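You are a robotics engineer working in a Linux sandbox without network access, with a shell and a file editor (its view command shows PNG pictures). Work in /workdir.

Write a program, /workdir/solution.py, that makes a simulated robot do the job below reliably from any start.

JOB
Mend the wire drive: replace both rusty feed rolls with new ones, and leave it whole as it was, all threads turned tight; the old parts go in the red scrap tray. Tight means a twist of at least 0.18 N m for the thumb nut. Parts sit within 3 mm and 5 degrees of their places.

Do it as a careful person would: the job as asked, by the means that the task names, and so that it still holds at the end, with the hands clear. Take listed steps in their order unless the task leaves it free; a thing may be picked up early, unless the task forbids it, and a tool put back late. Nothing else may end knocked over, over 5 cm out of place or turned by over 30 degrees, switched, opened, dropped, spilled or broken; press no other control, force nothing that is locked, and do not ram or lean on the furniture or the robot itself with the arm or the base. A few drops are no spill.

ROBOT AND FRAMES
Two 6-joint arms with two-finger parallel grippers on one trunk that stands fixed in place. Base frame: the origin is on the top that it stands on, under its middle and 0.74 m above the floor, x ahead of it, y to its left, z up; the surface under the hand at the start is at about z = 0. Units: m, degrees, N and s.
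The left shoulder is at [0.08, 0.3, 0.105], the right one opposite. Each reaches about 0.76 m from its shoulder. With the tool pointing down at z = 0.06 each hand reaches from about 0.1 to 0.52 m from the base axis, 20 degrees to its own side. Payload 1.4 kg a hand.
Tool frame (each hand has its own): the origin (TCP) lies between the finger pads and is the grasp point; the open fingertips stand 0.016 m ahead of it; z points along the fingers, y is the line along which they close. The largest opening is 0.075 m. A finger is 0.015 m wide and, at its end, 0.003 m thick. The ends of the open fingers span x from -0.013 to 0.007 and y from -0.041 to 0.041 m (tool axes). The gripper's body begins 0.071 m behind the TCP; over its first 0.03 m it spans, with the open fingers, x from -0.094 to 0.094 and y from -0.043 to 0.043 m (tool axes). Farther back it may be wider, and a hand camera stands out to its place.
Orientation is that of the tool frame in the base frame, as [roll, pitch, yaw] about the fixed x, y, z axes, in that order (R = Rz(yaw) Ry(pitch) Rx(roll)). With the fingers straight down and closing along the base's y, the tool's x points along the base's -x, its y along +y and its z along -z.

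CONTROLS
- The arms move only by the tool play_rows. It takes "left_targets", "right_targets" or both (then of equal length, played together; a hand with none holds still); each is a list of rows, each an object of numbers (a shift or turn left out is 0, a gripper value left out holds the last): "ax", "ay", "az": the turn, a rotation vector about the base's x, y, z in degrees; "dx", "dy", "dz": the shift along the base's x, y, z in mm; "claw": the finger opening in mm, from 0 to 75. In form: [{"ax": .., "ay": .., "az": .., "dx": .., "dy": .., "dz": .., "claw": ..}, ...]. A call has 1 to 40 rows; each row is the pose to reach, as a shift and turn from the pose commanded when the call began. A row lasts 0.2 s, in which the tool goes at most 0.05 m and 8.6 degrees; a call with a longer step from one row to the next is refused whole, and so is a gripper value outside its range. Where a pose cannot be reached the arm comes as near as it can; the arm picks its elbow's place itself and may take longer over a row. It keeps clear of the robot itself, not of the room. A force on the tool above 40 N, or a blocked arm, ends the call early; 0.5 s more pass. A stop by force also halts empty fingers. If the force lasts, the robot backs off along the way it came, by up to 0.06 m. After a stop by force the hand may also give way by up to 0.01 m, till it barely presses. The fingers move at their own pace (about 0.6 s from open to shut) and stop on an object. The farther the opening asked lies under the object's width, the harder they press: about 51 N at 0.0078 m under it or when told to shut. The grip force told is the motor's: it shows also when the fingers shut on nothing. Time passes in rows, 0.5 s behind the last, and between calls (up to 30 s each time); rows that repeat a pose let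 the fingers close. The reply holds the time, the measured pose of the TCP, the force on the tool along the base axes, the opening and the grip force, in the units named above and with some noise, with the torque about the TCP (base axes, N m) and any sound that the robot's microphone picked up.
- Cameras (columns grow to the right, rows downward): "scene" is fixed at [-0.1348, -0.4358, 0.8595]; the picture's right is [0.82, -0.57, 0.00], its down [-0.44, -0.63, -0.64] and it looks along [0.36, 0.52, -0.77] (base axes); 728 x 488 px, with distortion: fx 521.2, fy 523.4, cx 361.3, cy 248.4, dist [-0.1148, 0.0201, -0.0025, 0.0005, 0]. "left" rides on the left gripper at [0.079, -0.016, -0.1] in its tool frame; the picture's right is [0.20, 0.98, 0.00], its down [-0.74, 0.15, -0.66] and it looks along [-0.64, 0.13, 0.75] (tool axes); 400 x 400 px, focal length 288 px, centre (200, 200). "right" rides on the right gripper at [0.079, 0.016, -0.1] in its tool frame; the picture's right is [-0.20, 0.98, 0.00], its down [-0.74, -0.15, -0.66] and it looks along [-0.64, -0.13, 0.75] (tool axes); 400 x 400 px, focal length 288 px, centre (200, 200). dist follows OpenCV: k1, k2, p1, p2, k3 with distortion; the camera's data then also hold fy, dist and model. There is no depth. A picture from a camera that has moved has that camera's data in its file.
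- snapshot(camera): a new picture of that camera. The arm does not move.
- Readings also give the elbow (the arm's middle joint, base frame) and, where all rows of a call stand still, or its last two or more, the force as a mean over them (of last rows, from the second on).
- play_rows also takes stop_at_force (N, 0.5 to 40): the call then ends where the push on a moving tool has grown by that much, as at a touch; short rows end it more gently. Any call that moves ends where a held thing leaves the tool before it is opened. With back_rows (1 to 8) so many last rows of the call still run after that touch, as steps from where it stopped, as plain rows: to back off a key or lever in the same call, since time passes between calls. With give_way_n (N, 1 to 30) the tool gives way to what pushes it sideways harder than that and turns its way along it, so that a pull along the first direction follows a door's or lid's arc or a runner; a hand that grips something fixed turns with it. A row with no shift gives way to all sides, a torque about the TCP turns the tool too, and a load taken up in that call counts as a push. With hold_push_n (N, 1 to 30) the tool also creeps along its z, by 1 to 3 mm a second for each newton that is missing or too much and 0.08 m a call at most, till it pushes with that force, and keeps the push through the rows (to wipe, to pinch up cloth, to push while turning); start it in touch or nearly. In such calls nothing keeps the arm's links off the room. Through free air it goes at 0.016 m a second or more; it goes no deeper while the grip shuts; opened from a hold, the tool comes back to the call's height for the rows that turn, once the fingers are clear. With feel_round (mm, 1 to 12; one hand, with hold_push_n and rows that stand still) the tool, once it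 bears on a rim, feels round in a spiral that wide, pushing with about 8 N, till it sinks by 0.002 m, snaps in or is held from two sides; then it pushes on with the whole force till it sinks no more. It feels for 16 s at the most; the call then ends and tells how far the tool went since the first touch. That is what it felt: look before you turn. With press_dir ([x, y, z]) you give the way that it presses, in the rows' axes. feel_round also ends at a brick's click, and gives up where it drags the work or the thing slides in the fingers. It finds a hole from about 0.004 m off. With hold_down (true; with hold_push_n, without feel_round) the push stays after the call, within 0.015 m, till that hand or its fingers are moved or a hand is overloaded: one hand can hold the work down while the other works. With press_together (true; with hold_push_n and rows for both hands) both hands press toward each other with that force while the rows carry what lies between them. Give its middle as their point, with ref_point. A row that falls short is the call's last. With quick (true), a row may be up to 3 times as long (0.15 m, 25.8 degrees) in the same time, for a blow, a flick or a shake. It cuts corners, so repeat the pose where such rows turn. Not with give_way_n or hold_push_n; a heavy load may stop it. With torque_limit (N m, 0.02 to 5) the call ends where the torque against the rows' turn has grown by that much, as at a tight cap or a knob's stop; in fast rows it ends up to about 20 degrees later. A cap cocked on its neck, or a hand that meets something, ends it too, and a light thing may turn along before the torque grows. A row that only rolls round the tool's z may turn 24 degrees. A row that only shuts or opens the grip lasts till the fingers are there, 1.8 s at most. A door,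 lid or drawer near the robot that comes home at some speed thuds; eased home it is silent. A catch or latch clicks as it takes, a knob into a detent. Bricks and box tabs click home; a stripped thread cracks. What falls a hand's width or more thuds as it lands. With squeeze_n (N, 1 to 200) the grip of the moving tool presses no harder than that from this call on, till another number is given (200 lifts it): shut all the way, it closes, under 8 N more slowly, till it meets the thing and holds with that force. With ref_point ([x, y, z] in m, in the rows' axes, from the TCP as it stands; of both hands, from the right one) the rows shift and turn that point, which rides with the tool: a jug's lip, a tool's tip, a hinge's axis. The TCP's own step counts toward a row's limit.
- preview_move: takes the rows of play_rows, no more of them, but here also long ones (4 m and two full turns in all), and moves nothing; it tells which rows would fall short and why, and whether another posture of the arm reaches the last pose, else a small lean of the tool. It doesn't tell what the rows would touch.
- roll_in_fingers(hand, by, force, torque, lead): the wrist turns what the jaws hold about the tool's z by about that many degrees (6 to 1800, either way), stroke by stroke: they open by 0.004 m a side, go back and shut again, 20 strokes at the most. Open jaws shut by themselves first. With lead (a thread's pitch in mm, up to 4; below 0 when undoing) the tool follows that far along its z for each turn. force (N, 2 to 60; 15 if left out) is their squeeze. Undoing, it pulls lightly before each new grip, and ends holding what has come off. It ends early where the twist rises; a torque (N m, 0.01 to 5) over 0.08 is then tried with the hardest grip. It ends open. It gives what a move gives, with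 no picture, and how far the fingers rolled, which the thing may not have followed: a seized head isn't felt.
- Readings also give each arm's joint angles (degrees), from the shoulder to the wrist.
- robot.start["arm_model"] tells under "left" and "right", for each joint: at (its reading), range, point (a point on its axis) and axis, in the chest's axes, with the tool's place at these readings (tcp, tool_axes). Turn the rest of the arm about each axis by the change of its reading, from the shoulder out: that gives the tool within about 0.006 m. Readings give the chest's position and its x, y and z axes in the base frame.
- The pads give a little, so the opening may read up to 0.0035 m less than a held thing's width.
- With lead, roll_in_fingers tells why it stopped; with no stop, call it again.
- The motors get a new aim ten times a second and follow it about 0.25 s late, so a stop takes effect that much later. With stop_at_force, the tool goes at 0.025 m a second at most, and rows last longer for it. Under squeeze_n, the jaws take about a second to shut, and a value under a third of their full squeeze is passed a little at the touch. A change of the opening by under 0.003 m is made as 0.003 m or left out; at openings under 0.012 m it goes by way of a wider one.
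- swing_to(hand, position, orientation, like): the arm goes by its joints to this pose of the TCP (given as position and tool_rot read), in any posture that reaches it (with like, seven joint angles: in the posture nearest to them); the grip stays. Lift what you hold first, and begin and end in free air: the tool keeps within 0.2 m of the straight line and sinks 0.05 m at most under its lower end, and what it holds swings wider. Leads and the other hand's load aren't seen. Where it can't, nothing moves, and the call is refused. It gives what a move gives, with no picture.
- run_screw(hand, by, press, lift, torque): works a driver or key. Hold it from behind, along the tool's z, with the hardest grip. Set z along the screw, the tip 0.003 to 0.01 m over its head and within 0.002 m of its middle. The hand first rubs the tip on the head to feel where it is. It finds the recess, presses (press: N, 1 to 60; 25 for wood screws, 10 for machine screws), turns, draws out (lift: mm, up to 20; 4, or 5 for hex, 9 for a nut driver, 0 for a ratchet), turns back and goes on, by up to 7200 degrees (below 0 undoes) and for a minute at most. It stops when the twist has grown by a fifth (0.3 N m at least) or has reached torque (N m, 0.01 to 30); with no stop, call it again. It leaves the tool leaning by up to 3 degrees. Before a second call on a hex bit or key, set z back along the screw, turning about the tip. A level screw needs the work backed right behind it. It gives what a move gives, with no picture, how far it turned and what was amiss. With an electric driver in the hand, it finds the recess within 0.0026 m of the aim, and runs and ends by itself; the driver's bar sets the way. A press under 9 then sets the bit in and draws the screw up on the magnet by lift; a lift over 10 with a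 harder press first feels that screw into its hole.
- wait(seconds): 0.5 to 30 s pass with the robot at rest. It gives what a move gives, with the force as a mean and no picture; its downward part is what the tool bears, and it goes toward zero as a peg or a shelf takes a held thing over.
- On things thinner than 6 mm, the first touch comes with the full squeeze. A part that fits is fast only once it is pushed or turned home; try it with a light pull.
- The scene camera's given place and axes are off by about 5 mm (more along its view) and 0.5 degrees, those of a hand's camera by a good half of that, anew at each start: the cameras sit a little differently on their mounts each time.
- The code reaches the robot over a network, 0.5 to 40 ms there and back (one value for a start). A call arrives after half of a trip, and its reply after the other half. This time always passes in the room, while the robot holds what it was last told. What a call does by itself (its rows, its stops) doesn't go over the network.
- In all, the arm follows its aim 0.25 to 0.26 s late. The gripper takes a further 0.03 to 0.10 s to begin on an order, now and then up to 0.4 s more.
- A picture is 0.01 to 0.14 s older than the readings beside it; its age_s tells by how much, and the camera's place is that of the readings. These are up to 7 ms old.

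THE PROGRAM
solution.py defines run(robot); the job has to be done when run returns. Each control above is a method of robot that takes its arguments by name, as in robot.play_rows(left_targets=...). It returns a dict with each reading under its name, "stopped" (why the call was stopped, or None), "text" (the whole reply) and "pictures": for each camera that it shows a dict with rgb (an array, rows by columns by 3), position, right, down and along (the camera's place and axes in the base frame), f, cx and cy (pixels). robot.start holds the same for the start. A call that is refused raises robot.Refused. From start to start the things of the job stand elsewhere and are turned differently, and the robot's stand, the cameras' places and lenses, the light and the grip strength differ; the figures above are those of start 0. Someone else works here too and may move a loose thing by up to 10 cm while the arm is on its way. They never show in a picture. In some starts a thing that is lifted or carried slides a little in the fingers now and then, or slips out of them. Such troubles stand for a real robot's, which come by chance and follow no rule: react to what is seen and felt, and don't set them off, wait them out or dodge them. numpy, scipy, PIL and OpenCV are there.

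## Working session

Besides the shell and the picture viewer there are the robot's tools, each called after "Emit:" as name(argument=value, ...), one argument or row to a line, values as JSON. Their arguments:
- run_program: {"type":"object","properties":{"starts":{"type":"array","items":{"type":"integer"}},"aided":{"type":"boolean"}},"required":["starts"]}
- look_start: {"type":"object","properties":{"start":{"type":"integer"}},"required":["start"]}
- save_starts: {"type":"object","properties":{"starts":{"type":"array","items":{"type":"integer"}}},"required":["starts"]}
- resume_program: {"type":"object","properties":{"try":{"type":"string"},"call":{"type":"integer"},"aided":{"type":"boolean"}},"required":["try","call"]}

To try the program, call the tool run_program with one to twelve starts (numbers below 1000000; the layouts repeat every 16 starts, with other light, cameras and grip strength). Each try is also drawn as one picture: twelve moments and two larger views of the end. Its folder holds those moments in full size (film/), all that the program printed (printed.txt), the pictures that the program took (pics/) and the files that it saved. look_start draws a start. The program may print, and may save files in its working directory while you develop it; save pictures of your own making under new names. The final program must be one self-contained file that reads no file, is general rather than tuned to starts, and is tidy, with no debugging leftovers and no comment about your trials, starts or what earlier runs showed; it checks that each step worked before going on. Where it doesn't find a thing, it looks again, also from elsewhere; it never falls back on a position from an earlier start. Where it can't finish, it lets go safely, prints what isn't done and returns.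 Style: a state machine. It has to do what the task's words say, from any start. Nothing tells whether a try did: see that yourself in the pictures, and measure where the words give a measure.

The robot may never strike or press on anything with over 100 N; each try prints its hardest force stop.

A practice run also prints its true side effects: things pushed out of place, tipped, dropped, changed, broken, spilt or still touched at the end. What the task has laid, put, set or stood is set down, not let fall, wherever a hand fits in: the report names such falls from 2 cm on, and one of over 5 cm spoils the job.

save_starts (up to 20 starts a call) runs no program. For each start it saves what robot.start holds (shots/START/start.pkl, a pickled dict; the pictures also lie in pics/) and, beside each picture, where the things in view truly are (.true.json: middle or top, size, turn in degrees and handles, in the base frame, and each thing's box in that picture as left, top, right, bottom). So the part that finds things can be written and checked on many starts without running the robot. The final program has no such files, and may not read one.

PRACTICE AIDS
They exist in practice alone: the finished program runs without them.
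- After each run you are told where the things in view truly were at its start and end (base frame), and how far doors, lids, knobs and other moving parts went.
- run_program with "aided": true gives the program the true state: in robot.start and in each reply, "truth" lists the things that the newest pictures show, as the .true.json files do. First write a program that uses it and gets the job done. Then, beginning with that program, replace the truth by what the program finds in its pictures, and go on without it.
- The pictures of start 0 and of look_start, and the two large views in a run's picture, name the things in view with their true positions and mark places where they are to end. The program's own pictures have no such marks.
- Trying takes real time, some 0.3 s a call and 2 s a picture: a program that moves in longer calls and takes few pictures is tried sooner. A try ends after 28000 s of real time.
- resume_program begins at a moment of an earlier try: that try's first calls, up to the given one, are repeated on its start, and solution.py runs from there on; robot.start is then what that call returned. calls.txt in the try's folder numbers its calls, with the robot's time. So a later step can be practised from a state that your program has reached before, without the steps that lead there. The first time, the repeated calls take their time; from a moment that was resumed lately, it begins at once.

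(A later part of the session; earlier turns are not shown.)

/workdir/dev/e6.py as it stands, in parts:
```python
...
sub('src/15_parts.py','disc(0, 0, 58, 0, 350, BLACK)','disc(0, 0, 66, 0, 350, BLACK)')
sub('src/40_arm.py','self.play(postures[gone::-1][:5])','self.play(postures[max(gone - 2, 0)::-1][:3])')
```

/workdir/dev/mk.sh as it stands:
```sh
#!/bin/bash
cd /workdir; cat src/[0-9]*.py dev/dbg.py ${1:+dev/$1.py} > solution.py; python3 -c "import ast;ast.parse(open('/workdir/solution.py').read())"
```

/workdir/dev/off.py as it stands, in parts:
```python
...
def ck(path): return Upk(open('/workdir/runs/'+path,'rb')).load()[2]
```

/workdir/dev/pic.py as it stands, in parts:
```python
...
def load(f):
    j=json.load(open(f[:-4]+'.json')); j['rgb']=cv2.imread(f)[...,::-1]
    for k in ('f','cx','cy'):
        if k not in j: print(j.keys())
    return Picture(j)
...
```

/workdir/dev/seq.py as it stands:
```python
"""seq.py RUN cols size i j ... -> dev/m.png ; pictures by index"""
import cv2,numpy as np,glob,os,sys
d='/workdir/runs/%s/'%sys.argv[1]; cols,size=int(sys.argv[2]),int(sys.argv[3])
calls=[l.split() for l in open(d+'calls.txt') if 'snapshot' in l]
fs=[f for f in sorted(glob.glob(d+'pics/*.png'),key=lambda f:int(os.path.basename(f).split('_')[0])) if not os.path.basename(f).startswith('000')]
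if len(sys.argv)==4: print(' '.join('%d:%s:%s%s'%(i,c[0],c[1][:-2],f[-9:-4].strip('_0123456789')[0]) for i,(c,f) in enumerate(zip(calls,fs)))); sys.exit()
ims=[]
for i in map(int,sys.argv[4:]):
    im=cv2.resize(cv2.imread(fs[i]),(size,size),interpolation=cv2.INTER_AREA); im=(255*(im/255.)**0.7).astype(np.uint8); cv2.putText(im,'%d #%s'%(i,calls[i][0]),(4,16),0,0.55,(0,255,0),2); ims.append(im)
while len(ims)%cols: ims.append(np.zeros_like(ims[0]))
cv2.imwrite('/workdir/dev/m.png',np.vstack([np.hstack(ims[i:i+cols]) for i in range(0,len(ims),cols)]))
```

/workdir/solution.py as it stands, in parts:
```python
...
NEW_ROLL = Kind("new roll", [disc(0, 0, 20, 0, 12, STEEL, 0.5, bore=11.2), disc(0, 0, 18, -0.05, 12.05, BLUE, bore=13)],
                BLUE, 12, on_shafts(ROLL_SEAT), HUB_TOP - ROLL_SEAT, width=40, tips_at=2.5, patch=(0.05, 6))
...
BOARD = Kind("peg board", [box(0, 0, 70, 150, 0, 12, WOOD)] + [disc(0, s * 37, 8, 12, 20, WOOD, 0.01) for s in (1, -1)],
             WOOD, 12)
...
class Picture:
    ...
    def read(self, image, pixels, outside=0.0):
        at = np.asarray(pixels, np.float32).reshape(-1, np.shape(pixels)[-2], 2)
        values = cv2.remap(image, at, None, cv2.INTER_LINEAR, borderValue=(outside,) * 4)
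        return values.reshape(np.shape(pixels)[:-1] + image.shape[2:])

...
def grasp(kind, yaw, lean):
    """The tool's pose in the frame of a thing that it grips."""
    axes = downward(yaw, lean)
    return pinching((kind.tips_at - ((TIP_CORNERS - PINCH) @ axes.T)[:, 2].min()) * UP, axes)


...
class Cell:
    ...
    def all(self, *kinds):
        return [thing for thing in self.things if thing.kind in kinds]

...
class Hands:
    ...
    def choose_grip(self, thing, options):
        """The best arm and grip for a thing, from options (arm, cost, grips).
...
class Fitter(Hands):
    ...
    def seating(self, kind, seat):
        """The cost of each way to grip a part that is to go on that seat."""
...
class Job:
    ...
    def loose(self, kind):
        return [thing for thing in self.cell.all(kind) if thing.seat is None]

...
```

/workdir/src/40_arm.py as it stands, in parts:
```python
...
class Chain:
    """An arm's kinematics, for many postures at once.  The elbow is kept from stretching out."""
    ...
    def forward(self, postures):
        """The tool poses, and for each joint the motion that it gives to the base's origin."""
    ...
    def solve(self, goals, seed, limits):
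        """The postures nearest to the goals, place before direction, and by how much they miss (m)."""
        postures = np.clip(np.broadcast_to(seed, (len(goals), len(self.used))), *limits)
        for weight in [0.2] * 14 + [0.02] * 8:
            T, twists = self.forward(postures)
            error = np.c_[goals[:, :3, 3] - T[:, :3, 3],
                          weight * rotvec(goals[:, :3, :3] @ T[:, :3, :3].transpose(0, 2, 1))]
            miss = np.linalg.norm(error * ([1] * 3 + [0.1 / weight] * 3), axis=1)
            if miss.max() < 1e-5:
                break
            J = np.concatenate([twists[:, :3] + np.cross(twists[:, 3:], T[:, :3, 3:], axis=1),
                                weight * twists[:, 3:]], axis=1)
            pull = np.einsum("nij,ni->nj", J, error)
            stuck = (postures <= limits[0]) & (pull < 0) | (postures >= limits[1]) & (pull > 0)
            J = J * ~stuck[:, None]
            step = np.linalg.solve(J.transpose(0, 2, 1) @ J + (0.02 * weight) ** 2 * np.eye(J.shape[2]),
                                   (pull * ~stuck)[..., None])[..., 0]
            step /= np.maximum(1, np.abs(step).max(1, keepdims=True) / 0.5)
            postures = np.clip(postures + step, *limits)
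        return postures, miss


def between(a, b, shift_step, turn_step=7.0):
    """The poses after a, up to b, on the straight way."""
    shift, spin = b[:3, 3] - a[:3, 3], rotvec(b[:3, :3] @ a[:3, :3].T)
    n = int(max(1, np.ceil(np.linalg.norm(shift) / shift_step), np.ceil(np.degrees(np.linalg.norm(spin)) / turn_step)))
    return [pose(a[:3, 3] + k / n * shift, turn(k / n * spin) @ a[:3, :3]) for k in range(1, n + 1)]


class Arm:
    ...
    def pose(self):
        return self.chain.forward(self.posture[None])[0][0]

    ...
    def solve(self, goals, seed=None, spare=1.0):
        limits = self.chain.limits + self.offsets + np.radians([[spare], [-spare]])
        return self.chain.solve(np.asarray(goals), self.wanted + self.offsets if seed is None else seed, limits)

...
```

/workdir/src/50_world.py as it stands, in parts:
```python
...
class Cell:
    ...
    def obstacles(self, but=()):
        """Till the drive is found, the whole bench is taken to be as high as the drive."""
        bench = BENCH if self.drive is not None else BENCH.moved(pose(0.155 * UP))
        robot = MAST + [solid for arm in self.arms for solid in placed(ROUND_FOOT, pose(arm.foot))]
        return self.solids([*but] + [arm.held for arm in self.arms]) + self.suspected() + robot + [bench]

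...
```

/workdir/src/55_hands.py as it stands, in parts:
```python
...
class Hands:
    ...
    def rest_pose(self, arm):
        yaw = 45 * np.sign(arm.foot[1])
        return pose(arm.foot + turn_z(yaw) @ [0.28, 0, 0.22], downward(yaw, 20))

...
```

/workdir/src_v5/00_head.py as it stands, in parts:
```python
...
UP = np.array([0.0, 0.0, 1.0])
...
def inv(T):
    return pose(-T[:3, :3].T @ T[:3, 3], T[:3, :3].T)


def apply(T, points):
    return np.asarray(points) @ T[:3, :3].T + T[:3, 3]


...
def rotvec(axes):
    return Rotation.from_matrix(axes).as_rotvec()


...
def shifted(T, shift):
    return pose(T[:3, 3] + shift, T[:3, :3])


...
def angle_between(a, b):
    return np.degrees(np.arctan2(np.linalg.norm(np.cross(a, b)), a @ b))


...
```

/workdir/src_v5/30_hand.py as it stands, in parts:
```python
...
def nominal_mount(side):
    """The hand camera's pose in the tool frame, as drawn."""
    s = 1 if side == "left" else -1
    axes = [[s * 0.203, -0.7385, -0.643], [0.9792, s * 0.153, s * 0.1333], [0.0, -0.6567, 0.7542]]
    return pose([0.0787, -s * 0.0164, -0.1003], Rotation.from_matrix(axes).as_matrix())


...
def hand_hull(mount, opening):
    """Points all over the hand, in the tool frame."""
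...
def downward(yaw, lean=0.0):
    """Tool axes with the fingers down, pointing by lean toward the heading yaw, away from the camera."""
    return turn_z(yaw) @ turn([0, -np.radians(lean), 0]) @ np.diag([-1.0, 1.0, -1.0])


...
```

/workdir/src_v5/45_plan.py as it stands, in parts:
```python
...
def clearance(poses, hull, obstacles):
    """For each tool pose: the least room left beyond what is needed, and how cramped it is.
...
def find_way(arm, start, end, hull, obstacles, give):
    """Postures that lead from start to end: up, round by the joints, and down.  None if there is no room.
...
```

Emit:
run_program(
  starts=[264,265,266,267,268,269,270,271,272,273,274,275],
)

```text
start 264: the program ran to its end; ended at 1124 s after 718 calls; force stops 0; side effects: none; picture: runs/057_start264/film.png
truly, at the start (base frame, m): new feed roll middle [0.297, -0.144, 0.006], turned -52.0 degrees; new feed roll middle [0.086, -0.119, 0.006], turned 172.0 degrees; roll guard middle [0.188, 0.0, 0.111], turned -90.0 degrees; rusty feed roll middle [0.204, 0.033, 0.096], turned -90.0 degrees; rusty feed roll middle [0.204, -0.033, 0.096], turned -90.0 degrees; red scrap tray middle [0.27, 0.3, 0.015], turned -90.0 degrees; peg board middle [0.2, -0.27, 0.01], turned -90.0 degrees; leaflet middle [0.552, 0.015, 0.133], turned -94.0 degrees
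truly, at the end (base frame, m): new feed roll middle [0.204, 0.033, 0.096], turned -94.0 degrees; new feed roll middle [0.204, -0.033, 0.096], turned 126.0 degrees; roll guard middle [0.188, 0.0, 0.111], turned -90.0 degrees; rusty feed roll middle [0.269, 0.329, 0.01], turned 70.0 degrees; rusty feed roll middle [0.27, 0.265, 0.01], turned -81.0 degrees; scrap top [0.27, 0.3, 0.004], turned -90.0 degrees; red scrap tray middle [0.27, 0.3, 0.015], turned -90.0 degrees; peg board middle [0.2, -0.27, 0.01], turned -90.0 degrees
GUARD_ON: the guard is not where it was
done: rusty rolls in the tray, 2 of 2
done: new rolls on their shafts, 2 of 2
done: thumb nuts tight, 2 of 2
done: guard clicked home, 1 of 1

start 265: the program ran to its end; ended at 1188 s after 762 calls; force stops 0; side effects: none; picture: runs/057_start265/film.png
truly, at the start (base frame, m): new feed roll middle [0.363, -0.272, 0.006], turned 119.0 degrees; new feed roll middle [0.242, -0.208, 0.018], turned 42.0 degrees; roll guard middle [0.288, -0.05, 0.111], turned -90.0 degrees; scrap top [0.37, 0.25, 0.004], turned -90.0 degrees; red scrap tray middle [0.37, 0.25, 0.015], turned -90.0 degrees; peg board middle [0.189, -0.23, 0.01], turned -124.0 degrees; leaflet middle [0.642, -0.156, 0.133], turned -87.0 degrees
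truly, at the end (base frame, m): roll guard middle [0.288, -0.05, 0.111], turned -90.0 degrees; rusty feed roll middle [0.375, 0.281, 0.01], turned -52.0 degrees; rusty feed roll middle [0.369, 0.222, 0.01], turned -92.0 degrees; scrap top [0.37, 0.25, 0.004], turned -90.0 degrees; red scrap tray middle [0.37, 0.25, 0.015], turned -90.0 degrees; peg board middle [0.19, -0.228, 0.01], turned -123.0 degrees
SCRAP_ROLL: stopped in row 10 (left hand): the held thing left the tool; the commanded pose is now the measured one
NUT_ON: stopped in row 4 (right hand): the held thing left the tool; the commanded pose is now the measured one
done: rusty rolls in the tray, 2 of 2
done: new rolls on their shafts, 2 of 2
done: thumb nuts tight, 2 of 2
done: guard clicked home, 1 of 1

start 266: the program ran to its end; ended at 1048 s after 674 calls; force stops 0; side effects: none; picture: runs/057_start266/film.png
truly, at the start (base frame, m): new feed roll middle [0.183, -0.173, 0.006], turned -104.0 degrees; new feed roll middle [0.427, -0.313, 0.006], turned 27.0 degrees; thumb nut middle [0.304, -0.067, 0.111], turned -90.0 degrees; roll guard middle [0.288, -0.1, 0.111], turned -90.0 degrees; rusty feed roll middle [0.304, -0.067, 0.096], turned -90.0 degrees; rusty feed roll middle [0.304, -0.133, 0.096], turned -90.0 degrees; scrap top [0.37, 0.2, 0.004], turned -90.0 degrees; red scrap tray middle [0.37, 0.2, 0.015], turned -90.0 degrees; peg board middle [0.3, -0.37, 0.01], turned -90.0 degrees; leaflet middle [0.617, -0.047, 0.133], turned -93.0 degrees
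truly, at the end (base frame, m): new feed roll middle [0.304, -0.067, 0.096], turned 177.0 degrees; new feed roll middle [0.304, -0.133, 0.096], turned 108.0 degrees; thumb nut middle [0.304, -0.067, 0.11], turned 39.0 degrees; roll guard middle [0.288, -0.1, 0.111], turned -90.0 degrees; rusty feed roll middle [0.369, 0.23, 0.01], turned -74.0 degrees; rusty feed roll middle [0.385, 0.16, 0.01], turned -69.0 degrees; scrap top [0.37, 0.2, 0.004], turned -90.0 degrees; peg board middle [0.3, -0.37, 0.01], turned -90.0 degrees; red scrap tray middle [0.37, 0.2, 0.015], turned -90.0 degrees
done: rusty rolls in the tray, 2 of 2
done: new rolls on their shafts, 2 of 2
done: thumb nuts tight, 2 of 2
done: guard clicked home, 1 of 1

start 267: the program ran to its end; ended at 985 s after 625 calls; force stops 0; side effects: none; picture: runs/057_start267/film.png
truly, at the start (base frame, m): new feed roll middle [0.114, -0.105, 0.006], turned 7.0 degrees; new feed roll middle [0.336, 0.03, 0.006], turned -165.0 degrees; roll guard middle [0.188, 0.1, 0.111], turned -90.0 degrees; scrap top [0.27, 0.4, 0.004], turned -90.0 degrees; red scrap tray middle [0.27, 0.4, 0.015], turned -90.0 degrees; peg board middle [0.2, -0.17, 0.01], turned -90.0 degrees; leaflet middle [0.54, 0.025, 0.133], turned -82.0 degrees
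truly, at the end (base frame, m): roll guard middle [0.188, 0.1, 0.111], turned -90.0 degrees; rusty feed roll middle [0.273, 0.435, 0.01], turned -11.0 degrees; rusty feed roll middle [0.269, 0.373, 0.01], turned 31.0 degrees; scrap top [0.27, 0.403, 0.004], turned -90.0 degrees; red scrap tray middle [0.27, 0.403, 0.015], turned -90.0 degrees; peg board middle [0.2, -0.17, 0.01], turned -90.0 degrees
done: rusty rolls in the tray, 2 of 2
done: new rolls on their shafts, 2 of 2
done: thumb nuts tight, 2 of 2
done: guard clicked home, 1 of 1

start 268: the program ran to its end; ended at 947 s after 629 calls; force stops 0; side effects: none; picture: runs/057_start268/film.png
truly, at the start (base frame, m): new feed roll middle [0.221, -0.29, 0.006], turned 75.0 degrees; new feed roll middle [0.285, -0.234, 0.006], turned 87.0 degrees; roll guard middle [0.288, -0.1, 0.111], turned -90.0 degrees; rusty feed roll middle [0.304, -0.067, 0.096], turned -90.0 degrees; rusty feed roll middle [0.304, -0.133, 0.096], turned -90.0 degrees; scrap top [0.37, 0.2, 0.004], turned -90.0 degrees; red scrap tray middle [0.37, 0.2, 0.015], turned -90.0 degrees; peg board middle [0.3, -0.37, 0.01], turned -90.0 degrees; leaflet middle [0.656, -0.046, 0.133], turned -91.0 degrees
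truly, at the end (base frame, m): new feed roll middle [0.304, -0.133, 0.096], turned -174.0 degrees; new feed roll middle [0.304, -0.067, 0.096], turned 80.0 degrees; roll guard middle [0.288, -0.1, 0.111], turned -90.0 degrees; rusty feed roll middle [0.37, 0.23, 0.01], turned -71.0 degrees; rusty feed roll middle [0.378, 0.164, 0.01], turned -68.0 degrees; scrap top [0.37, 0.2, 0.004], turned -90.0 degrees; peg board middle [0.3, -0.37, 0.01], turned -90.0 degrees; red scrap tray middle [0.37, 0.2, 0.015], turned -90.0 degrees
done: rusty rolls in the tray, 2 of 2
done: new rolls on their shafts, 2 of 2
done: thumb nuts tight, 2 of 2
done: guard clicked home, 1 of 1

start 269: the program ran to its end; ended at 1137 s after 677 calls; force stops 0; side effects: none; picture: runs/057_start269/film.png
truly, at the start (base frame, m): new feed roll middle [0.357, -0.3, 0.018], turned -49.0 degrees; new feed roll middle [0.393, -0.416, 0.006], turned -117.0 degrees; roll guard middle [0.288, -0.1, 0.111], turned -90.0 degrees; rusty feed roll middle [0.304, -0.067, 0.096], turned -90.0 degrees; rusty feed roll middle [0.304, -0.133, 0.096], turned -90.0 degrees; scrap top [0.37, 0.2, 0.004], turned -90.0 degrees; peg board middle [0.322, -0.291, 0.01], turned -130.0 degrees; red scrap tray middle [0.37, 0.2, 0.015], turned -90.0 degrees; leaflet middle [0.629, -0.021, 0.133], turned -88.0 degrees
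truly, at the end (base frame, m): new feed roll middle [0.304, -0.067, 0.096], turned -82.0 degrees; new feed roll middle [0.304, -0.133, 0.096], turned -9.0 degrees; roll guard middle [0.288, -0.1, 0.111], turned -90.0 degrees; rusty feed roll middle [0.369, 0.231, 0.01], turned -80.0 degrees; rusty feed roll middle [0.37, 0.17, 0.01], turned -109.0 degrees; scrap top [0.37, 0.2, 0.004], turned -90.0 degrees; peg board middle [0.322, -0.291, 0.01], turned -130.0 degrees; red scrap tray middle [0.37, 0.2, 0.015], turned -90.0 degrees
NUT_ON: the thumb nut is not where it was
done: rusty rolls in the tray, 2 of 2
done: new rolls on their shafts, 2 of 2
done: thumb nuts tight, 2 of 2
done: guard clicked home, 1 of 1

start 270: the program ran to its end; ended at 1013 s after 682 calls; force stops 0; side effects: none; picture: runs/057_start270/film.png
truly, at the start (base frame, m): new feed roll middle [0.185, -0.064, 0.006], turned -102.0 degrees; new feed roll middle [0.335, -0.149, 0.006], turned 142.0 degrees; roll guard middle [0.288, 0.0, 0.111], turned -90.0 degrees; scrap top [0.37, 0.3, 0.004], turned -90.0 degrees; red scrap tray middle [0.37, 0.3, 0.015], turned -90.0 degrees; peg board middle [0.3, -0.27, 0.01], turned -90.0 degrees; leaflet middle [0.622, -0.102, 0.133], turned -83.0 degrees
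truly, at the end (base frame, m): roll guard middle [0.288, 0.0, 0.111], turned -90.0 degrees; rusty feed roll middle [0.37, 0.33, 0.01], turned 70.0 degrees; rusty feed roll middle [0.365, 0.271, 0.01], turned -19.0 degrees; scrap top [0.37, 0.3, 0.004], turned -90.0 degrees; red scrap tray middle [0.37, 0.3, 0.015], turned -90.0 degrees; peg board middle [0.3, -0.27, 0.01], turned -90.0 degrees
done: rusty rolls in the tray, 2 of 2
done: new rolls on their shafts, 2 of 2
done: thumb nuts tight, 2 of 2
done: guard clicked home, 1 of 1

start 271: the program ran to its end; ended at 1188 s after 741 calls; force stops 0; side effects: none; picture: runs/057_start271/film.png
truly, at the start (base frame, m): new feed roll middle [0.418, -0.259, 0.006], turned -73.0 degrees; new feed roll middle [0.118, -0.153, 0.006], turned -52.0 degrees; roll guard middle [0.288, 0.0, 0.111], turned -90.0 degrees; rusty feed roll middle [0.304, 0.033, 0.096], turned -90.0 degrees; rusty feed roll middle [0.304, -0.033, 0.096], turned -90.0 degrees; scrap top [0.37, 0.3, 0.004], turned -90.0 degrees; red scrap tray middle [0.37, 0.3, 0.015], turned -90.0 degrees; peg board middle [0.3, -0.27, 0.01], turned -90.0 degrees; leaflet middle [0.66, -0.102, 0.133], turned -90.0 degrees
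truly, at the end (base frame, m): new feed roll middle [0.304, -0.033, 0.096], turned 8.0 degrees; new feed roll middle [0.304, 0.033, 0.096], turned -17.0 degrees; roll guard middle [0.288, 0.0, 0.111], turned -90.0 degrees; rusty feed roll middle [0.369, 0.331, 0.01], turned -30.0 degrees; rusty feed roll middle [0.369, 0.27, 0.01], turned 29.0 degrees; scrap top [0.37, 0.3, 0.004], turned -90.0 degrees; red scrap tray middle [0.37, 0.3, 0.015], turned -90.0 degrees; peg board middle [0.3, -0.27, 0.01], turned -90.0 degrees
NUT_ON: the thumb nut is not where it was
done: rusty rolls in the tray, 2 of 2
done: new rolls on their shafts, 2 of 2
done: thumb nuts tight, 2 of 2
done: guard clicked home, 1 of 1

start 272: the program ran to its end; ended at 674 s after 404 calls; force stops 0; side effects: wd roll0 is still touched; picture: runs/057_start272/film.png
truly, at the start (base frame, m): new feed roll middle [0.147, -0.223, 0.006], turned -41.0 degrees; new feed roll middle [0.163, -0.049, 0.006], turned 6.0 degrees; roll guard middle [0.238, 0.0, 0.111], turned -90.0 degrees; scrap top [0.32, 0.3, 0.004], turned -90.0 degrees; red scrap tray middle [0.32, 0.3, 0.015], turned -90.0 degrees; peg board middle [0.25, -0.27, 0.01], turned -90.0 degrees; leaflet middle [0.625, 0.11, 0.133], turned -100.0 degrees
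truly, at the end (base frame, m): new feed roll middle [0.149, -0.223, 0.043], turned -42.0 degrees; new feed roll middle [0.254, 0.033, 0.096], turned -76.0 degrees; thumb nut middle [0.428, 0.434, 0.009], turned -119.0 degrees; thumb nut middle [0.253, -0.506, 0.009], turned 61.0 degrees; roll guard middle [0.272, 0.528, 0.033], turned -6.0 degrees; rusty feed roll middle [0.318, 0.329, 0.01], turned 49.0 degrees; peg board middle [0.25, -0.27, 0.01], turned -90.0 degrees
ROLL_ON: there is no free way for the left hand
PUT_ASIDE: there is no free way for the left hand
PUT_ASIDE: there is no free way for the left hand
PUT_ASIDE: there is no free way for the left hand
PUT_ASIDE: there is no free way for the left hand
PUT_ASIDE: there is no free way for the left hand
PUT_ASIDE: there is no free way for the left hand
PUT_ASIDE: there is no free way for the left hand
PUT_ASIDE: there is no free way for the left hand
PUT_ASIDE: there is no free way for the left hand
PUT_ASIDE: there is no free way for the left hand
PUT_ASIDE: there is no free way for the left hand
PUT_ASIDE: there is no free way for the left hand
GIVE_UP: there is no free way for the left hand
GIVE_UP: there is no free way for the left hand
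done: rusty rolls in the tray, 2 of 2
NOT DONE: new rolls on their shafts, 1 of 2
NOT DONE: thumb nuts tight, 0 of 2
NOT DONE: guard clicked home, 0 of 1

start 273: the program ran to its end; ended at 1232 s after 895 calls; force stops 0; side effects: none; picture: runs/057_start273/film.png
truly, at the start (base frame, m): new feed roll middle [0.433, -0.29, 0.006], turned 124.0 degrees; new feed roll middle [0.286, -0.463, 0.006], turned -33.0 degrees; roll guard middle [0.288, -0.05, 0.111], turned -90.0 degrees; scrap top [0.37, 0.25, 0.004], turned -90.0 degrees; red scrap tray middle [0.37, 0.25, 0.015], turned -90.0 degrees; peg board middle [0.3, -0.32, 0.01], turned -90.0 degrees; leaflet middle [0.67, -0.036, 0.133], turned -96.0 degrees
truly, at the end (base frame, m): roll guard middle [0.288, -0.05, 0.111], turned -90.0 degrees; rusty feed roll middle [0.371, 0.281, 0.01], turned -61.0 degrees; rusty feed roll middle [0.37, 0.219, 0.01], turned -124.0 degrees; scrap top [0.37, 0.25, 0.004], turned -90.0 degrees; peg board middle [0.3, -0.32, 0.01], turned -90.0 degrees; red scrap tray middle [0.37, 0.25, 0.015], turned -90.0 degrees
SCRAP_ROLL: stopped in row 6 (left hand): the held thing left the tool; the commanded pose is now the measured one
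done: rusty rolls in the tray, 2 of 2
done: new rolls on their shafts, 2 of 2
done: thumb nuts tight, 2 of 2
done: guard clicked home, 1 of 1

start 274: the program ran to its end; ended at 1004 s after 683 calls; force stops 0; side effects: none; picture: runs/057_start274/film.png
truly, at the start (base frame, m): new feed roll middle [0.278, -0.081, 0.013], turned -5.0 degrees; new feed roll middle [0.101, 0.072, 0.006], turned 56.0 degrees; roll guard middle [0.188, 0.05, 0.111], turned -90.0 degrees; scrap top [0.27, 0.35, 0.004], turned -90.0 degrees; red scrap tray middle [0.27, 0.35, 0.015], turned -90.0 degrees; peg board middle [0.278, -0.174, 0.01], turned -67.0 degrees; leaflet middle [0.554, 0.157, 0.133], turned -88.0 degrees
truly, at the end (base frame, m): roll guard middle [0.188, 0.05, 0.111], turned -90.0 degrees; rusty feed roll middle [0.265, 0.377, 0.01], turned -20.0 degrees; rusty feed roll middle [0.27, 0.32, 0.01], turned -12.0 degrees; scrap top [0.27, 0.35, 0.004], turned -90.0 degrees; red scrap tray middle [0.27, 0.35, 0.015], turned -90.0 degrees; peg board middle [0.282, -0.173, 0.01], turned -69.0 degrees
done: rusty rolls in the tray, 2 of 2
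done: new rolls on their shafts, 2 of 2
done: thumb nuts tight, 2 of 2
done: guard clicked home, 1 of 1

start 275: the program ran to its end; ended at 951 s after 629 calls; force stops 0; side effects: none; picture: runs/057_start275/film.png
truly, at the start (base frame, m): new feed roll middle [0.427, -0.239, 0.006], turned 134.0 degrees; new feed roll middle [0.227, -0.132, 0.006], turned -162.0 degrees; roll guard middle [0.288, 0.0, 0.111], turned -90.0 degrees; rusty feed roll middle [0.304, 0.033, 0.096], turned -90.0 degrees; rusty feed roll middle [0.304, -0.033, 0.096], turned -90.0 degrees; scrap top [0.37, 0.3, 0.004], turned -90.0 degrees; red scrap tray middle [0.37, 0.3, 0.015], turned -90.0 degrees; peg board middle [0.3, -0.27, 0.01], turned -90.0 degrees; leaflet middle [0.628, 0.013, 0.133], turned -105.0 degrees
truly, at the end (base frame, m): new feed roll middle [0.304, 0.033, 0.096], turned -158.0 degrees; new feed roll middle [0.304, -0.033, 0.096], turned -3.0 degrees; roll guard middle [0.288, 0.0, 0.111], turned -90.0 degrees; rusty feed roll middle [0.369, 0.331, 0.01], turned -60.0 degrees; rusty feed roll middle [0.37, 0.27, 0.01], turned 20.0 degrees; scrap top [0.37, 0.3, 0.004], turned -90.0 degrees; red scrap tray middle [0.37, 0.3, 0.015], turned -90.0 degrees; peg board middle [0.3, -0.27, 0.01], turned -90.0 degrees
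done: rusty rolls in the tray, 2 of 2
done: new rolls on their shafts, 2 of 2
done: thumb nuts tight, 2 of 2
done: guard clicked home, 1 of 1
```

View /workdir/runs/057_start272/film.png

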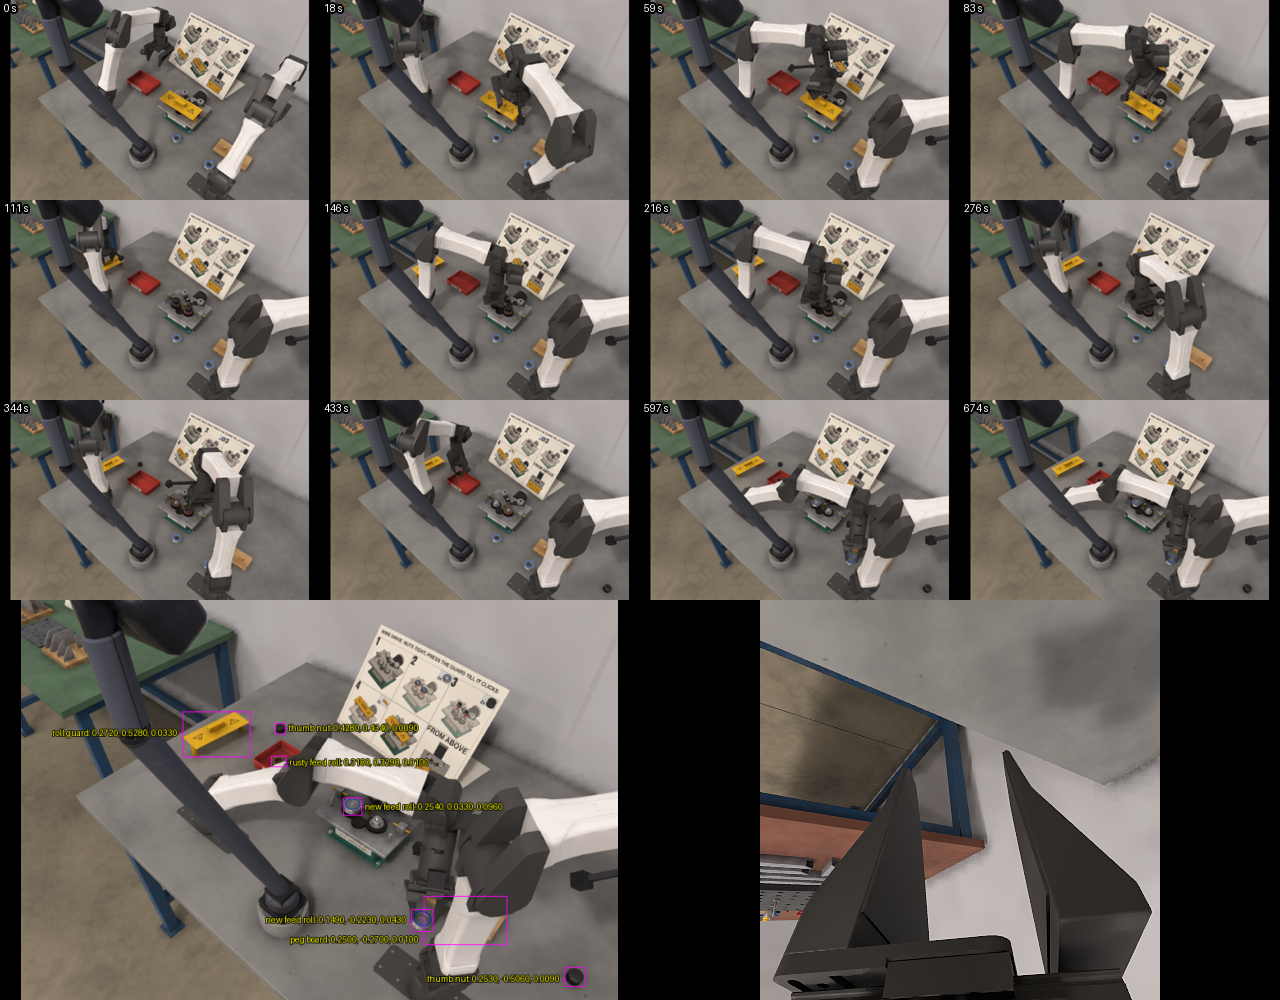

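```bash
cd /workdir; cp solution.py dev/solution_clean_057.py; python3 dev/seq.py 057_start272 1 1 | tr ' ' '\n' | tail -24 | tr '\n' ' '; ls runs/057_start272/pics | tail -4; cat runs/057_start272/pics/$(ls runs/057_start272/pics | grep json | tail -1); cat dev/off.py; dev/mk.sh
```

```text
37:296:506l 38:298:515l 39:302:519l 40:308:525l 41:310:527l 42:325:539l 43:327:546l 44:333:551l 45:340:556l 46:344:559l 47:352:568l 48:356:575l 49:360:582l 50:364:591l 51:368:599l 52:372:607l 53:376:615l 54:380:623l 55:384:632l 56:388:640l 57:392:648l 58:396:656l 59:400:665l 60:404:673l 446_left.json
446_left.png
450_left.json
450_left.png
{"position": [0.2537, -0.1383, 0.0836], "right": [0.624, -0.765, -0.1595], "down": [-0.0008, -0.2047, 0.9789], "along": [-0.7815, -0.6106, -0.1284], "f": 287.9, "cx": 200.0, "cy": 200.0, "age_s": 0.038}import pickle,sys,glob,time,os
for f in sorted(glob.glob('/workdir/src/[0-9]*.py'))+['/workdir/dev/dbg.py']: exec(compile(open(f).read(),f,'exec'))
class Fake:
    n=0; truth=[]
SPY[0]=Fake()
def note(*a): print(*a)
def ck(path): return Upk(open('/workdir/runs/'+path,'rb')).load()[2]
```

```bash
cd /workdir; cp dev/solution_clean_033.py solution.py; grep "STATE ROLL_ON\|grip for new" runs/055_start224/notes.txt; python3 dev/seq.py 057_start272 5 256 43 44 45 46 47; cat > dev/t40.py <<'E'
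exec(open('/workdir/dev/off.py').read())
import json
ns=[int(l.split()[0][1:]) for l in open('/workdir/runs/055_start224/notes.txt') if 'STATE ROLL_ON' in l]
for n in ns:
    job=ck('055_start224/ck_%d.pkl'%n); cell,h=job.cell,job.hands
    print(n,[(t.kind.name,t.seat,None if t.T is None else (t.T[:3,3]*1e3).round()) for t in cell.all(NEW_ROLL,BOARD)])
    for roll in job.loose(NEW_ROLL):
        for seat in (0,1):
            use=h.seating(NEW_ROLL,seat)
            for arm in cell.arms:
                print('  ',roll.T[:3,3]*1e3,'seat',seat,arm.side,end=' ')
                h.choose_grip(roll,[(arm,use(arm,lean)+abs(lean-10)/50,[grasp(NEW_ROLL,y,lean) for y in NEW_ROLL.yaws]) for lean in NEW_ROLL.leans])
E
python3 dev/t40.py; for i in 384 391 395; do ls runs/057_start272/pics/${i}* 2>/dev/null; done; ls runs/057_start272/pics | grep json | tail -19 | head -7 | while read f; do echo $f $(cat runs/057_start272/pics/$f | cut -c1-150); done
```

```text
#312 STATE ROLL_ON t=553 cpu=58
#312 grip for new roll 8.699280836892616 ('right', 'rel lean 15', 'world lean 15', 'heading -4', 0.04)
#349 STATE ROLL_ON t=598 cpu=65
#349 grip for new roll 5.094286685286465 ('right', 'rel lean 0', 'world lean 0', 'heading -206', 0.04)
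312 [('new roll', None, array([ 146., -228.,   -5.])), ('new roll', None, array([162., -51.,  -6.])), ('peg board', None, array([ 251., -273.,   -1.]))]
   [ 146.4 -228.1   -4.5] seat 0 left grip for new roll 10.794680536454871 ('left', 'rel lean 40', 'world lean 40', 'heading -144', 0.04)
   [ 146.4 -228.1   -4.5] seat 0 right grip for new roll 8.699280836892616 ('right', 'rel lean 15', 'world lean 15', 'heading -4', 0.04)
   [ 146.4 -228.1   -4.5] seat 1 left grip for new roll 10.943530103333105 ('left', 'rel lean 40', 'world lean 40', 'heading -144', 0.04)
   [ 146.4 -228.1   -4.5] seat 1 right grip for new roll 8.258441211381022 ('right', 'rel lean 15', 'world lean 15', 'heading -4', 0.04)
   [162.2 -50.8  -6. ] seat 0 left grip for new roll 6.011532254483768 ('left', 'rel lean 30', 'world lean 30', 'heading 4', 0.04)
   [162.2 -50.8  -6. ] seat 0 right grip for new roll 5.8888661833990055 ('right', 'rel lean 40', 'world lean 40', 'heading 24', 0.04)
   [162.2 -50.8  -6. ] seat 1 left grip for new roll 6.190469498263646 ('left', 'rel lean 30', 'world lean 30', 'heading 4', 0.04)
   [162.2 -50.8  -6. ] seat 1 right grip for new roll 5.238606447571478 ('right', 'rel lean 0', 'world lean 0', 'heading -206', 0.04)
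349 [('new roll', 0, None), ('new roll', None, array([162., -51.,  -5.])), ('peg board', None, array([ 250., -270.,   -6.]))]
   [161.6 -51.2  -5.5] seat 0 left grip for new roll 5.982613520159815 ('left', 'rel lean 30', 'world lean 30', 'heading 4', 0.04)
   [161.6 -51.2  -5.5] seat 0 right grip for new roll 5.8378392620321495 ('right', 'rel lean 40', 'world lean 40', 'heading 24', 0.04)
   [161.6 -51.2  -5.5] seat 1 left grip for new roll 6.16161598698001 ('left', 'rel lean 30', 'world lean 30', 'heading 4', 0.04)
   [161.6 -51.2  -5.5] seat 1 right grip for new roll 5.094286685286465 ('right', 'rel lean 0', 'world lean 0', 'heading -206', 0.04)
runs/057_start272/pics/395_left.json
runs/057_start272/pics/395_left.png
367_left.json {"position": [0.2003, 0.1452, 0.1771], "right": [0.8516, 0.5026, -0.1482], "down": [0.2904, -0.2172, 0.9319], "along": [0.4362, -0.8367, -0.3309], "f"
369_left.json {"position": [0.2455, -0.1324, 0.1215], "right": [0.6546, -0.7465, -0.1198], "down": [-0.0096, -0.1667, 0.986], "along": [-0.756, -0.6442, -0.1163], "
375_left.json {"position": [0.2478, -0.1426, 0.0568], "right": [0.6249, -0.7666, -0.1475], "down": [-0.0102, -0.197, 0.9803], "along": [-0.7806, -0.6112, -0.131], "
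382_left.json {"position": [0.2498, -0.1403, 0.0658], "right": [0.6252, -0.7645, -0.1572], "down": [0.0012, -0.2004, 0.9797], "along": [-0.7805, -0.6127, -0.1244],
386_left.json {"position": [0.2524, -0.1399, 0.0629], "right": [0.6238, -0.7652, -0.1585], "down": [0.0001, -0.2028, 0.9792], "along": [-0.7815, -0.6109, -0.1264],
395_left.json {"position": [0.2528, -0.1382, 0.073], "right": [0.6221, -0.7658, -0.1627], "down": [0.0005, -0.2075, 0.9782], "along": [-0.7829, -0.6087, -0.1287], "
399_left.json {"position": [0.2532, -0.1383, 0.0852], "right": [0.6232, -0.7662, -0.1568], "down": [-0.0018, -0.2019, 0.9794], "along": [-0.7821, -0.61, -0.1272], "
```

View /workdir/dev/m.png

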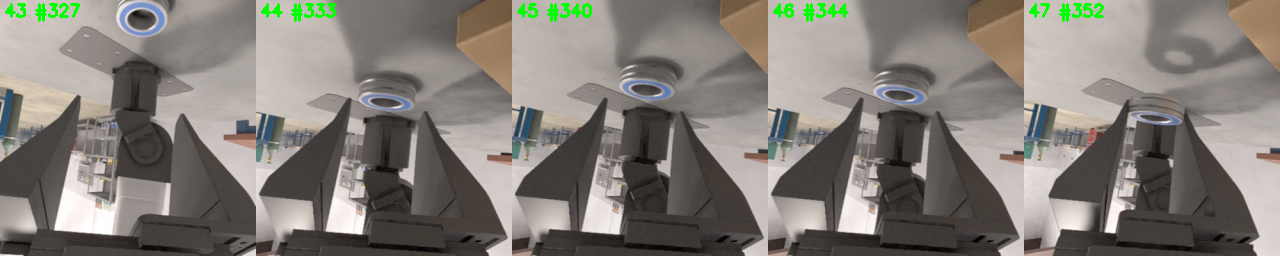

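```bash
cd /workdir; cat > dev/t41.py <<'E'
exec(open('/workdir/dev/off.py').read())
import json
def state():
    job=ck('055_start224/ck_349.pkl'); cell,h=job.cell,job.hands; arm=cell.arms[0]
    j=json.load(open('/workdir/runs/057_start272/pics/450_left.json'))
    cam=pose(j['position'],Rotation.from_matrix(np.c_[j['right'],j['down'],j['along']]).as_matrix())
    tool=cam@inv(nominal_mount('left'))
    q,miss=arm.drawn.solve(tool[None],arm.drawn.home,arm.drawn.limits-np.array([[0.3],[-0.3]]))
    arm.joints=arm.wanted=q[0]; arm.reading=tool; arm.width=0.038
    roll=job.loose(NEW_ROLL)[0]; roll.T=None; arm.held=roll; arm.grip=grasp(NEW_ROLL,0,40); h.working=arm
    return job,cell,h,arm
if __name__=='__main__':
    job,cell,h,arm=state()
    print(np.degrees(arm.joints),np.degrees(arm.chain.limits),np.degrees(arm.offsets),arm.pose[:3,3]*1e3)
    hull=np.vstack([hand_hull(arm.mount,arm.width),apply(inv(arm.grip),NEW_ROLL.hull)])
    obs=cell.obstacles()
    def who(T):
        r=[clearance(T[None],hull,[s])[0][0] for s in obs]; k=int(np.argmin(r)); return '%.1f at %s'%(r[k]*1e3,obs[k].frame[:3,3]*1e3)
    print('start',who(arm.pose))
    goals=np.array(between(arm.pose,shifted(arm.pose,0.16*UP),0.02)); q,miss=arm.solve(goals,arm.posture,4.0)
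    for a,m,T in zip(q,miss,arm.chain.forward(q)[0]): print(np.degrees(a-arm.offsets),'%.1f'%(m*1e3),T[:3,3]*1e3,'%.0f'%angle_between(T[:3,2],-UP),who(T))
    aside=arm.solve([h.rest_pose(arm)],arm.chain.home)[0][0]
    print([find_way(arm,arm.posture,aside,hull,obs,g) is not None for g in (0,0.003,0.006)])
E
python3 dev/t41.py; tail -22 runs/057_start272/calls.txt | tr '\n' ';'
```

```text
[ 71.1  58.8  34.4  77.7  48.5 -74.5] [[-148.  -88.   34.  -88.    2. -118.]
 [ 173.  118.  175.   88.  178.  118.]] [ 0.4  0.1 -0.  -1.1  1.6 -0.3] [ 150.4 -220.4   58.3]
start 4.4 at [275.3 -81.6  93.6]
[ 71.1  60.4  38.   83.6  48.5 -74.5] 7.3 [ 138.5 -185.1   28.4] 40 -12.5 at [276.2   1.7  72.4]
[ 71.1  62.5  38.   84.   48.4 -74.5] 12.6 [ 137.  -180.5   11.5] 40 -13.4 at [276.2   1.7  72.4]
[ 71.   64.9  38.   84.   48.3 -74.4] 10.7 [ 135.6 -176.6   -7.3] 41 -30.1 at [ 300.    0. -100.]
[ 71.   62.7  38.   84.   48.1 -73.1] 14.4 [ 136.5 -179.6   11. ] 40 -13.4 at [276.2   1.7  72.4]
[ 70.8  45.8  38.   73.7  48.1 -67.6] 18.4 [ 150.3 -220.2  158.1] 46 21.4 at [  68.4 -305.7  175. ]
[ 70.9  57.6  38.   84.   48.1 -70.8] 27.6 [ 138.  -184.1   52.2] 40 -11.1 at [276.2   1.7  72.4]
[ 70.9  55.2  38.   84.   47.9 -69.1] 31.5 [ 138.1 -184.7   72. ] 41 -1.3 at [239.1 -76.8  89.6]
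[ 70.7  52.9  38.   84.   47.7 -67.2] 36.2 [ 137.9 -184.4   91.5] 41 -0.6 at [239.1 -76.8  89.6]
[False, False, False]
383 632.0 s play_rows;384 632.0 s snapshot;385 638.4 s play_rows;386 639.6 s play_rows;387 640.3 s play_rows;388 640.4 s snapshot;389 646.1 s play_rows;390 647.3 s play_rows;391 648.0 s play_rows;392 648.1 s snapshot;393 654.6 s play_rows;394 655.8 s play_rows;395 656.5 s play_rows;396 656.6 s snapshot;397 663.4 s play_rows;398 664.6 s play_rows;399 665.4 s play_rows;400 665.4 s snapshot;401 671.9 s play_rows;402 673.1 s play_rows;403 673.8 s play_rows;404 673.9 s snapshot;
```

```bash
cd /workdir; cp -r src src_v6; cat > dev/t42.py <<'E'
exec(open('/workdir/dev/off.py').read())
job=ck('055_start224/ck_349.pkl'); arm=job.cell.arms[0]; ch=arm.chain
def old(self, goals, seed, limits):
        postures = np.clip(np.broadcast_to(seed, (len(goals), len(self.used))), *limits)
        for weight in [0.2] * 14 + [0.02] * 8:
            T, twists = self.forward(postures)
            error = np.c_[goals[:, :3, 3] - T[:, :3, 3],
                          weight * rotvec(goals[:, :3, :3] @ T[:, :3, :3].transpose(0, 2, 1))]
            miss = np.linalg.norm(error * ([1] * 3 + [0.1 / weight] * 3), axis=1)
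            if miss.max() < 1e-5:
                break
            J = np.concatenate([twists[:, :3] + np.cross(twists[:, 3:], T[:, :3, 3:], axis=1),
                                weight * twists[:, 3:]], axis=1)
            pull = np.einsum("nij,ni->nj", J, error)
            stuck = (postures <= limits[0]) & (pull < 0) | (postures >= limits[1]) & (pull > 0)
            J = J * ~stuck[:, None]
            step = np.linalg.solve(J.transpose(0, 2, 1) @ J + (0.02 * weight) ** 2 * np.eye(J.shape[2]),
                                   (pull * ~stuck)[..., None])[..., 0]
            step /= np.maximum(1, np.abs(step).max(1, keepdims=True) / 0.5)
            postures = np.clip(postures + step, *limits)
        return postures, miss
rng=np.random.default_rng(0); N=4000
pts=np.c_[rng.uniform(0.05,0.55,N),rng.uniform(-0.3,0.6,N),rng.uniform(0,0.25,N)]
goals=np.array([pose(p,downward(rng.uniform(0,360),rng.uniform(-25,45))) for p in pts])
lim=ch.limits+np.radians([[1],[-1]])
def rep(name,f,goals,seed,lim):
    t=time.time(); q,m=f(ch,goals,seed,lim); t=time.time()-t
    T=ch.forward(q)[0]; pe=np.linalg.norm((T-goals)[:,:3,3],axis=1); ae=np.linalg.norm(rotvec(goals[:,:3,:3]@T[:,:3,:3].transpose(0,2,1)),axis=1)
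    e=np.hypot(pe,0.02*ae); print(name,'t %.2f exact %d pos<4mm %d median e of inexact %.1f'%(t,(m<3e-4).sum(),(pe<4e-3).sum(),1e3*np.median(e[m>3e-4]))); return q,m,e
a=rep('old',old,goals,ch.home,lim); b=rep('new',Chain.solve,goals,ch.home,lim)
print('worse by 1mm',(b[2]>a[2]+1e-3).sum(),'better',(b[2]<a[2]-1e-3).sum(),'lost exact',((a[1]<3e-4)&(b[1]>3e-4)).sum(),'differs',((a[1]<3e-4)&(np.abs(a[0]-b[0]).max(1)>0.01)).sum())
ok=a[1]<3e-4; g2=pose(0.1*UP)@goals[ok]; lim4=ch.limits+np.radians([[4],[-4]])
c=rep('old up',old,g2,a[0][ok],lim4); d=rep('new up',Chain.solve,g2,a[0][ok],lim4)
print('worse by 1mm',(d[2]>c[2]+1e-3).sum(),'better',(d[2]<c[2]-1e-3).sum())
E
python3 - <<'E'
def sub(f,a,b):
    p='/workdir/src/'+f; t=open(p).read(); assert t.count(a)==1,(f,a,t.count(a)); open(p,'w').write(t.replace(a,b))
sub('40_arm.py','''            pull = np.einsum("nij,ni->nj", J, error)
            stuck = (postures <= limits[0]) & (pull < 0) | (postures >= limits[1]) & (pull > 0)
            J = J * ~stuck[:, None]
            step = np.linalg.solve(J.transpose(0, 2, 1) @ J + (0.02 * weight) ** 2 * np.eye(J.shape[2]),
                                   (pull * ~stuck)[..., None])[..., 0]
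''','''            step = pull = np.einsum("nij,ni->nj", J, error)
            stuck = np.zeros(postures.shape, bool)
            for _ in range(3):
                stuck |= (postures <= limits[0]) & (step < 0) | (postures >= limits[1]) & (step > 0)
                free = J * ~stuck[:, None]
                step = np.linalg.solve(free.transpose(0, 2, 1) @ free + (0.02 * weight) ** 2 * np.eye(J.shape[2]),
                                       (pull * ~stuck)[..., None])[..., 0]
''')
E
python3 dev/t42.py; python3 dev/t41.py
```

```text
old t 0.31 exact 1191 pos<4mm 2267 median e of inexact 23.8
new t 0.41 exact 1192 pos<4mm 3827 median e of inexact 10.4
worse by 1mm 32 better 1671 lost exact 0 differs 0
old up t 0.09 exact 413 pos<4mm 823 median e of inexact 6.1
new up t 0.13 exact 413 pos<4mm 1126 median e of inexact 3.8
worse by 1mm 23 better 379
[ 71.1  58.8  34.4  77.7  48.5 -74.5] [[-148.  -88.   34.  -88.    2. -118.]
 [ 173.  118.  175.   88.  178.  118.]] [ 0.4  0.1 -0.  -1.1  1.6 -0.3] [ 150.4 -220.4   58.3]
start 4.4 at [275.3 -81.6  93.6]
[ 71.1  54.7  38.   75.2  48.5 -72.9] 4.1 [ 150.4 -220.4   78.3] 42 4.8 at [275.3 -81.6  93.6]
[ 71.   52.4  38.   75.2  48.5 -71.8] 7.3 [ 150.3 -220.3   98.2] 42 15.5 at [  68.4 -305.7  175. ]
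[ 71.   50.2  38.   74.9  48.4 -70.5] 10.7 [ 150.3 -220.3  118.2] 43 17.1 at [  68.4 -305.7  175. ]
[ 70.9  48.   38.   74.4  48.3 -69.1] 14.4 [ 150.3 -220.2  138.2] 44 19.1 at [  68.4 -305.7  175. ]
[ 70.8  45.8  38.   73.7  48.1 -67.6] 18.4 [ 150.3 -220.2  158.1] 46 21.4 at [  68.4 -305.7  175. ]
[ 70.7  43.7  38.   72.8  47.8 -66. ] 22.6 [ 150.3 -220.2  178.1] 47 24.1 at [  68.4 -305.7  175. ]
[ 70.6  41.7  38.   71.6  47.5 -64.4] 27.0 [ 150.2 -220.1  198. ] 49 27.2 at [  68.4 -305.7  175. ]
[ 70.4  39.7  38.   70.2  47.1 -62.6] 31.6 [ 150.2 -220.1  218. ] 51 27.2 at [  68.4 -305.7  175. ]
[True, True, True]
```

```bash
cd /workdir; wc -l dev/dry.py; cat dev/dry.py; ls shots | head -30 | tr '\n' ' '
```

```text
53 dev/dry.py
"""Dry run of the planning over the layouts with a perfect robot and perfect sight."""
exec(open('/workdir/dev/off.py').read())
import json
def things(l):
    out={}
    for s in range(l,56,16):
      for f in glob.glob(f'/workdir/shots/{s}/pics/*.true.json'):
        for t in [t for t in json.load(open(f))['things'] if 'centre' in t]: out[(t['name'],tuple(np.round(t['centre'],2)))]=t
    return list(out.values())
class Rb: start=pickle.load(open('/workdir/shots/0/start.pkl','rb'))
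OUT=[]
def note(*a):
    if a[0] in ('park','grip for','stroke','TROUBLE','press with'): OUT.append(' '.join(('%.1f'%x if isinstance(x,float) else str(x)) for x in a))
def checkpoint(job): pass
ROWS=[0]
def play(self,postures,claw=None,**k):
    self.wanted=self.joints=np.asarray(postures)[-1]-self.offsets; self.aim=self.reading=self.drawn.forward(self.joints[None])[0][0]; ROWS[0]+=len(postures)+2.5
    if claw is not None: self.width=claw
    self.reply={self.side+'_contact_force':0}; self.heard.add('snap')
Arm.play=play
def look(self,arm):
    arm.sees_drive=True
    for t in self.things: t.in_view=True
Cell.look=look
def close_on(self,arm,thing): arm.width=arm.span
Hands.close_on=close_on
def lower(self,arm,depth,*a,**k):
    T=self.cell.pose_of(arm.held); z=min([s[2,3] for s in arm.held.kind.seats]) if T[2,3]>0.07 else 0.004*(gap(T[:3,3],self.cell.all(TRAY)[0].T[:3,3])<0.05)
    arm.shift((z-T[2,3])*UP); return True
Hands.lower=lower
Hands.comes_off=lambda self,arm: arm.held is None
def tighten(self,nut): nut.fast=True; nut.rise=0
Fitter.tighten=tighten
def put_on(self,arm,seat):
    self.line_up(arm,seat); t=arm.held; self.lower(arm,0); self.let_go(arm,seat); t.fast=t.kind is not GUARD
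Fitter.put_on=put_on
Arm.grips=property(lambda s:True)
Rb.Refused=KeyError
def world(l,rng=None):
    T=things(l); job=Job(Rb); cell=job.cell
    g=lambda n:[t for t in T if t['name']==n]
    cell.calibration.drive=pose(flat(g('roll guard')[0]['centre']))
    for k,n in ((TRAY,'red scrap tray'),(BOARD,'peg board')): t=g(n)[0]; cell.all(k)[0].T=pose(flat(t['centre']),turn_z(t['yaw']+90))
    B=cell.all(BOARD)[0].T
    for th,t in zip(cell.all(NEW_ROLL),g('new feed roll')):
        R=np.eye(3)
        if t['tilt']>5:
            p=apply(inv(B),t['centre']); d=np.array([np.sign(p[0]),0,0]) if abs(p[0])-0.035>abs(p[1])-0.075 else np.array([0,np.sign(p[1]),0]); R=turn(np.cross(UP,B[:3,:3]@d)*np.radians(t['tilt']))
        th.T=pose(np.array(t['centre'])-R@[0,0,0.006],R)
    for a in cell.arms:
        if rng: a.calibrate(np.radians(rng.normal(size=6)*[1,2,2,3,2.5,2.5]),rng.normal(size=3)*[0.012,0.008,0.004])
        a.play([a.solve([job.hands.rest_pose(a)],a.chain.home)[0][0]])
    job.state=job.next_step(); return job
0 1 10 11 12 13 14 15 16 17 18 19 2 20 21 22 23 24 25 26 27 28 29 3 30 31 32 33 34 35 
```

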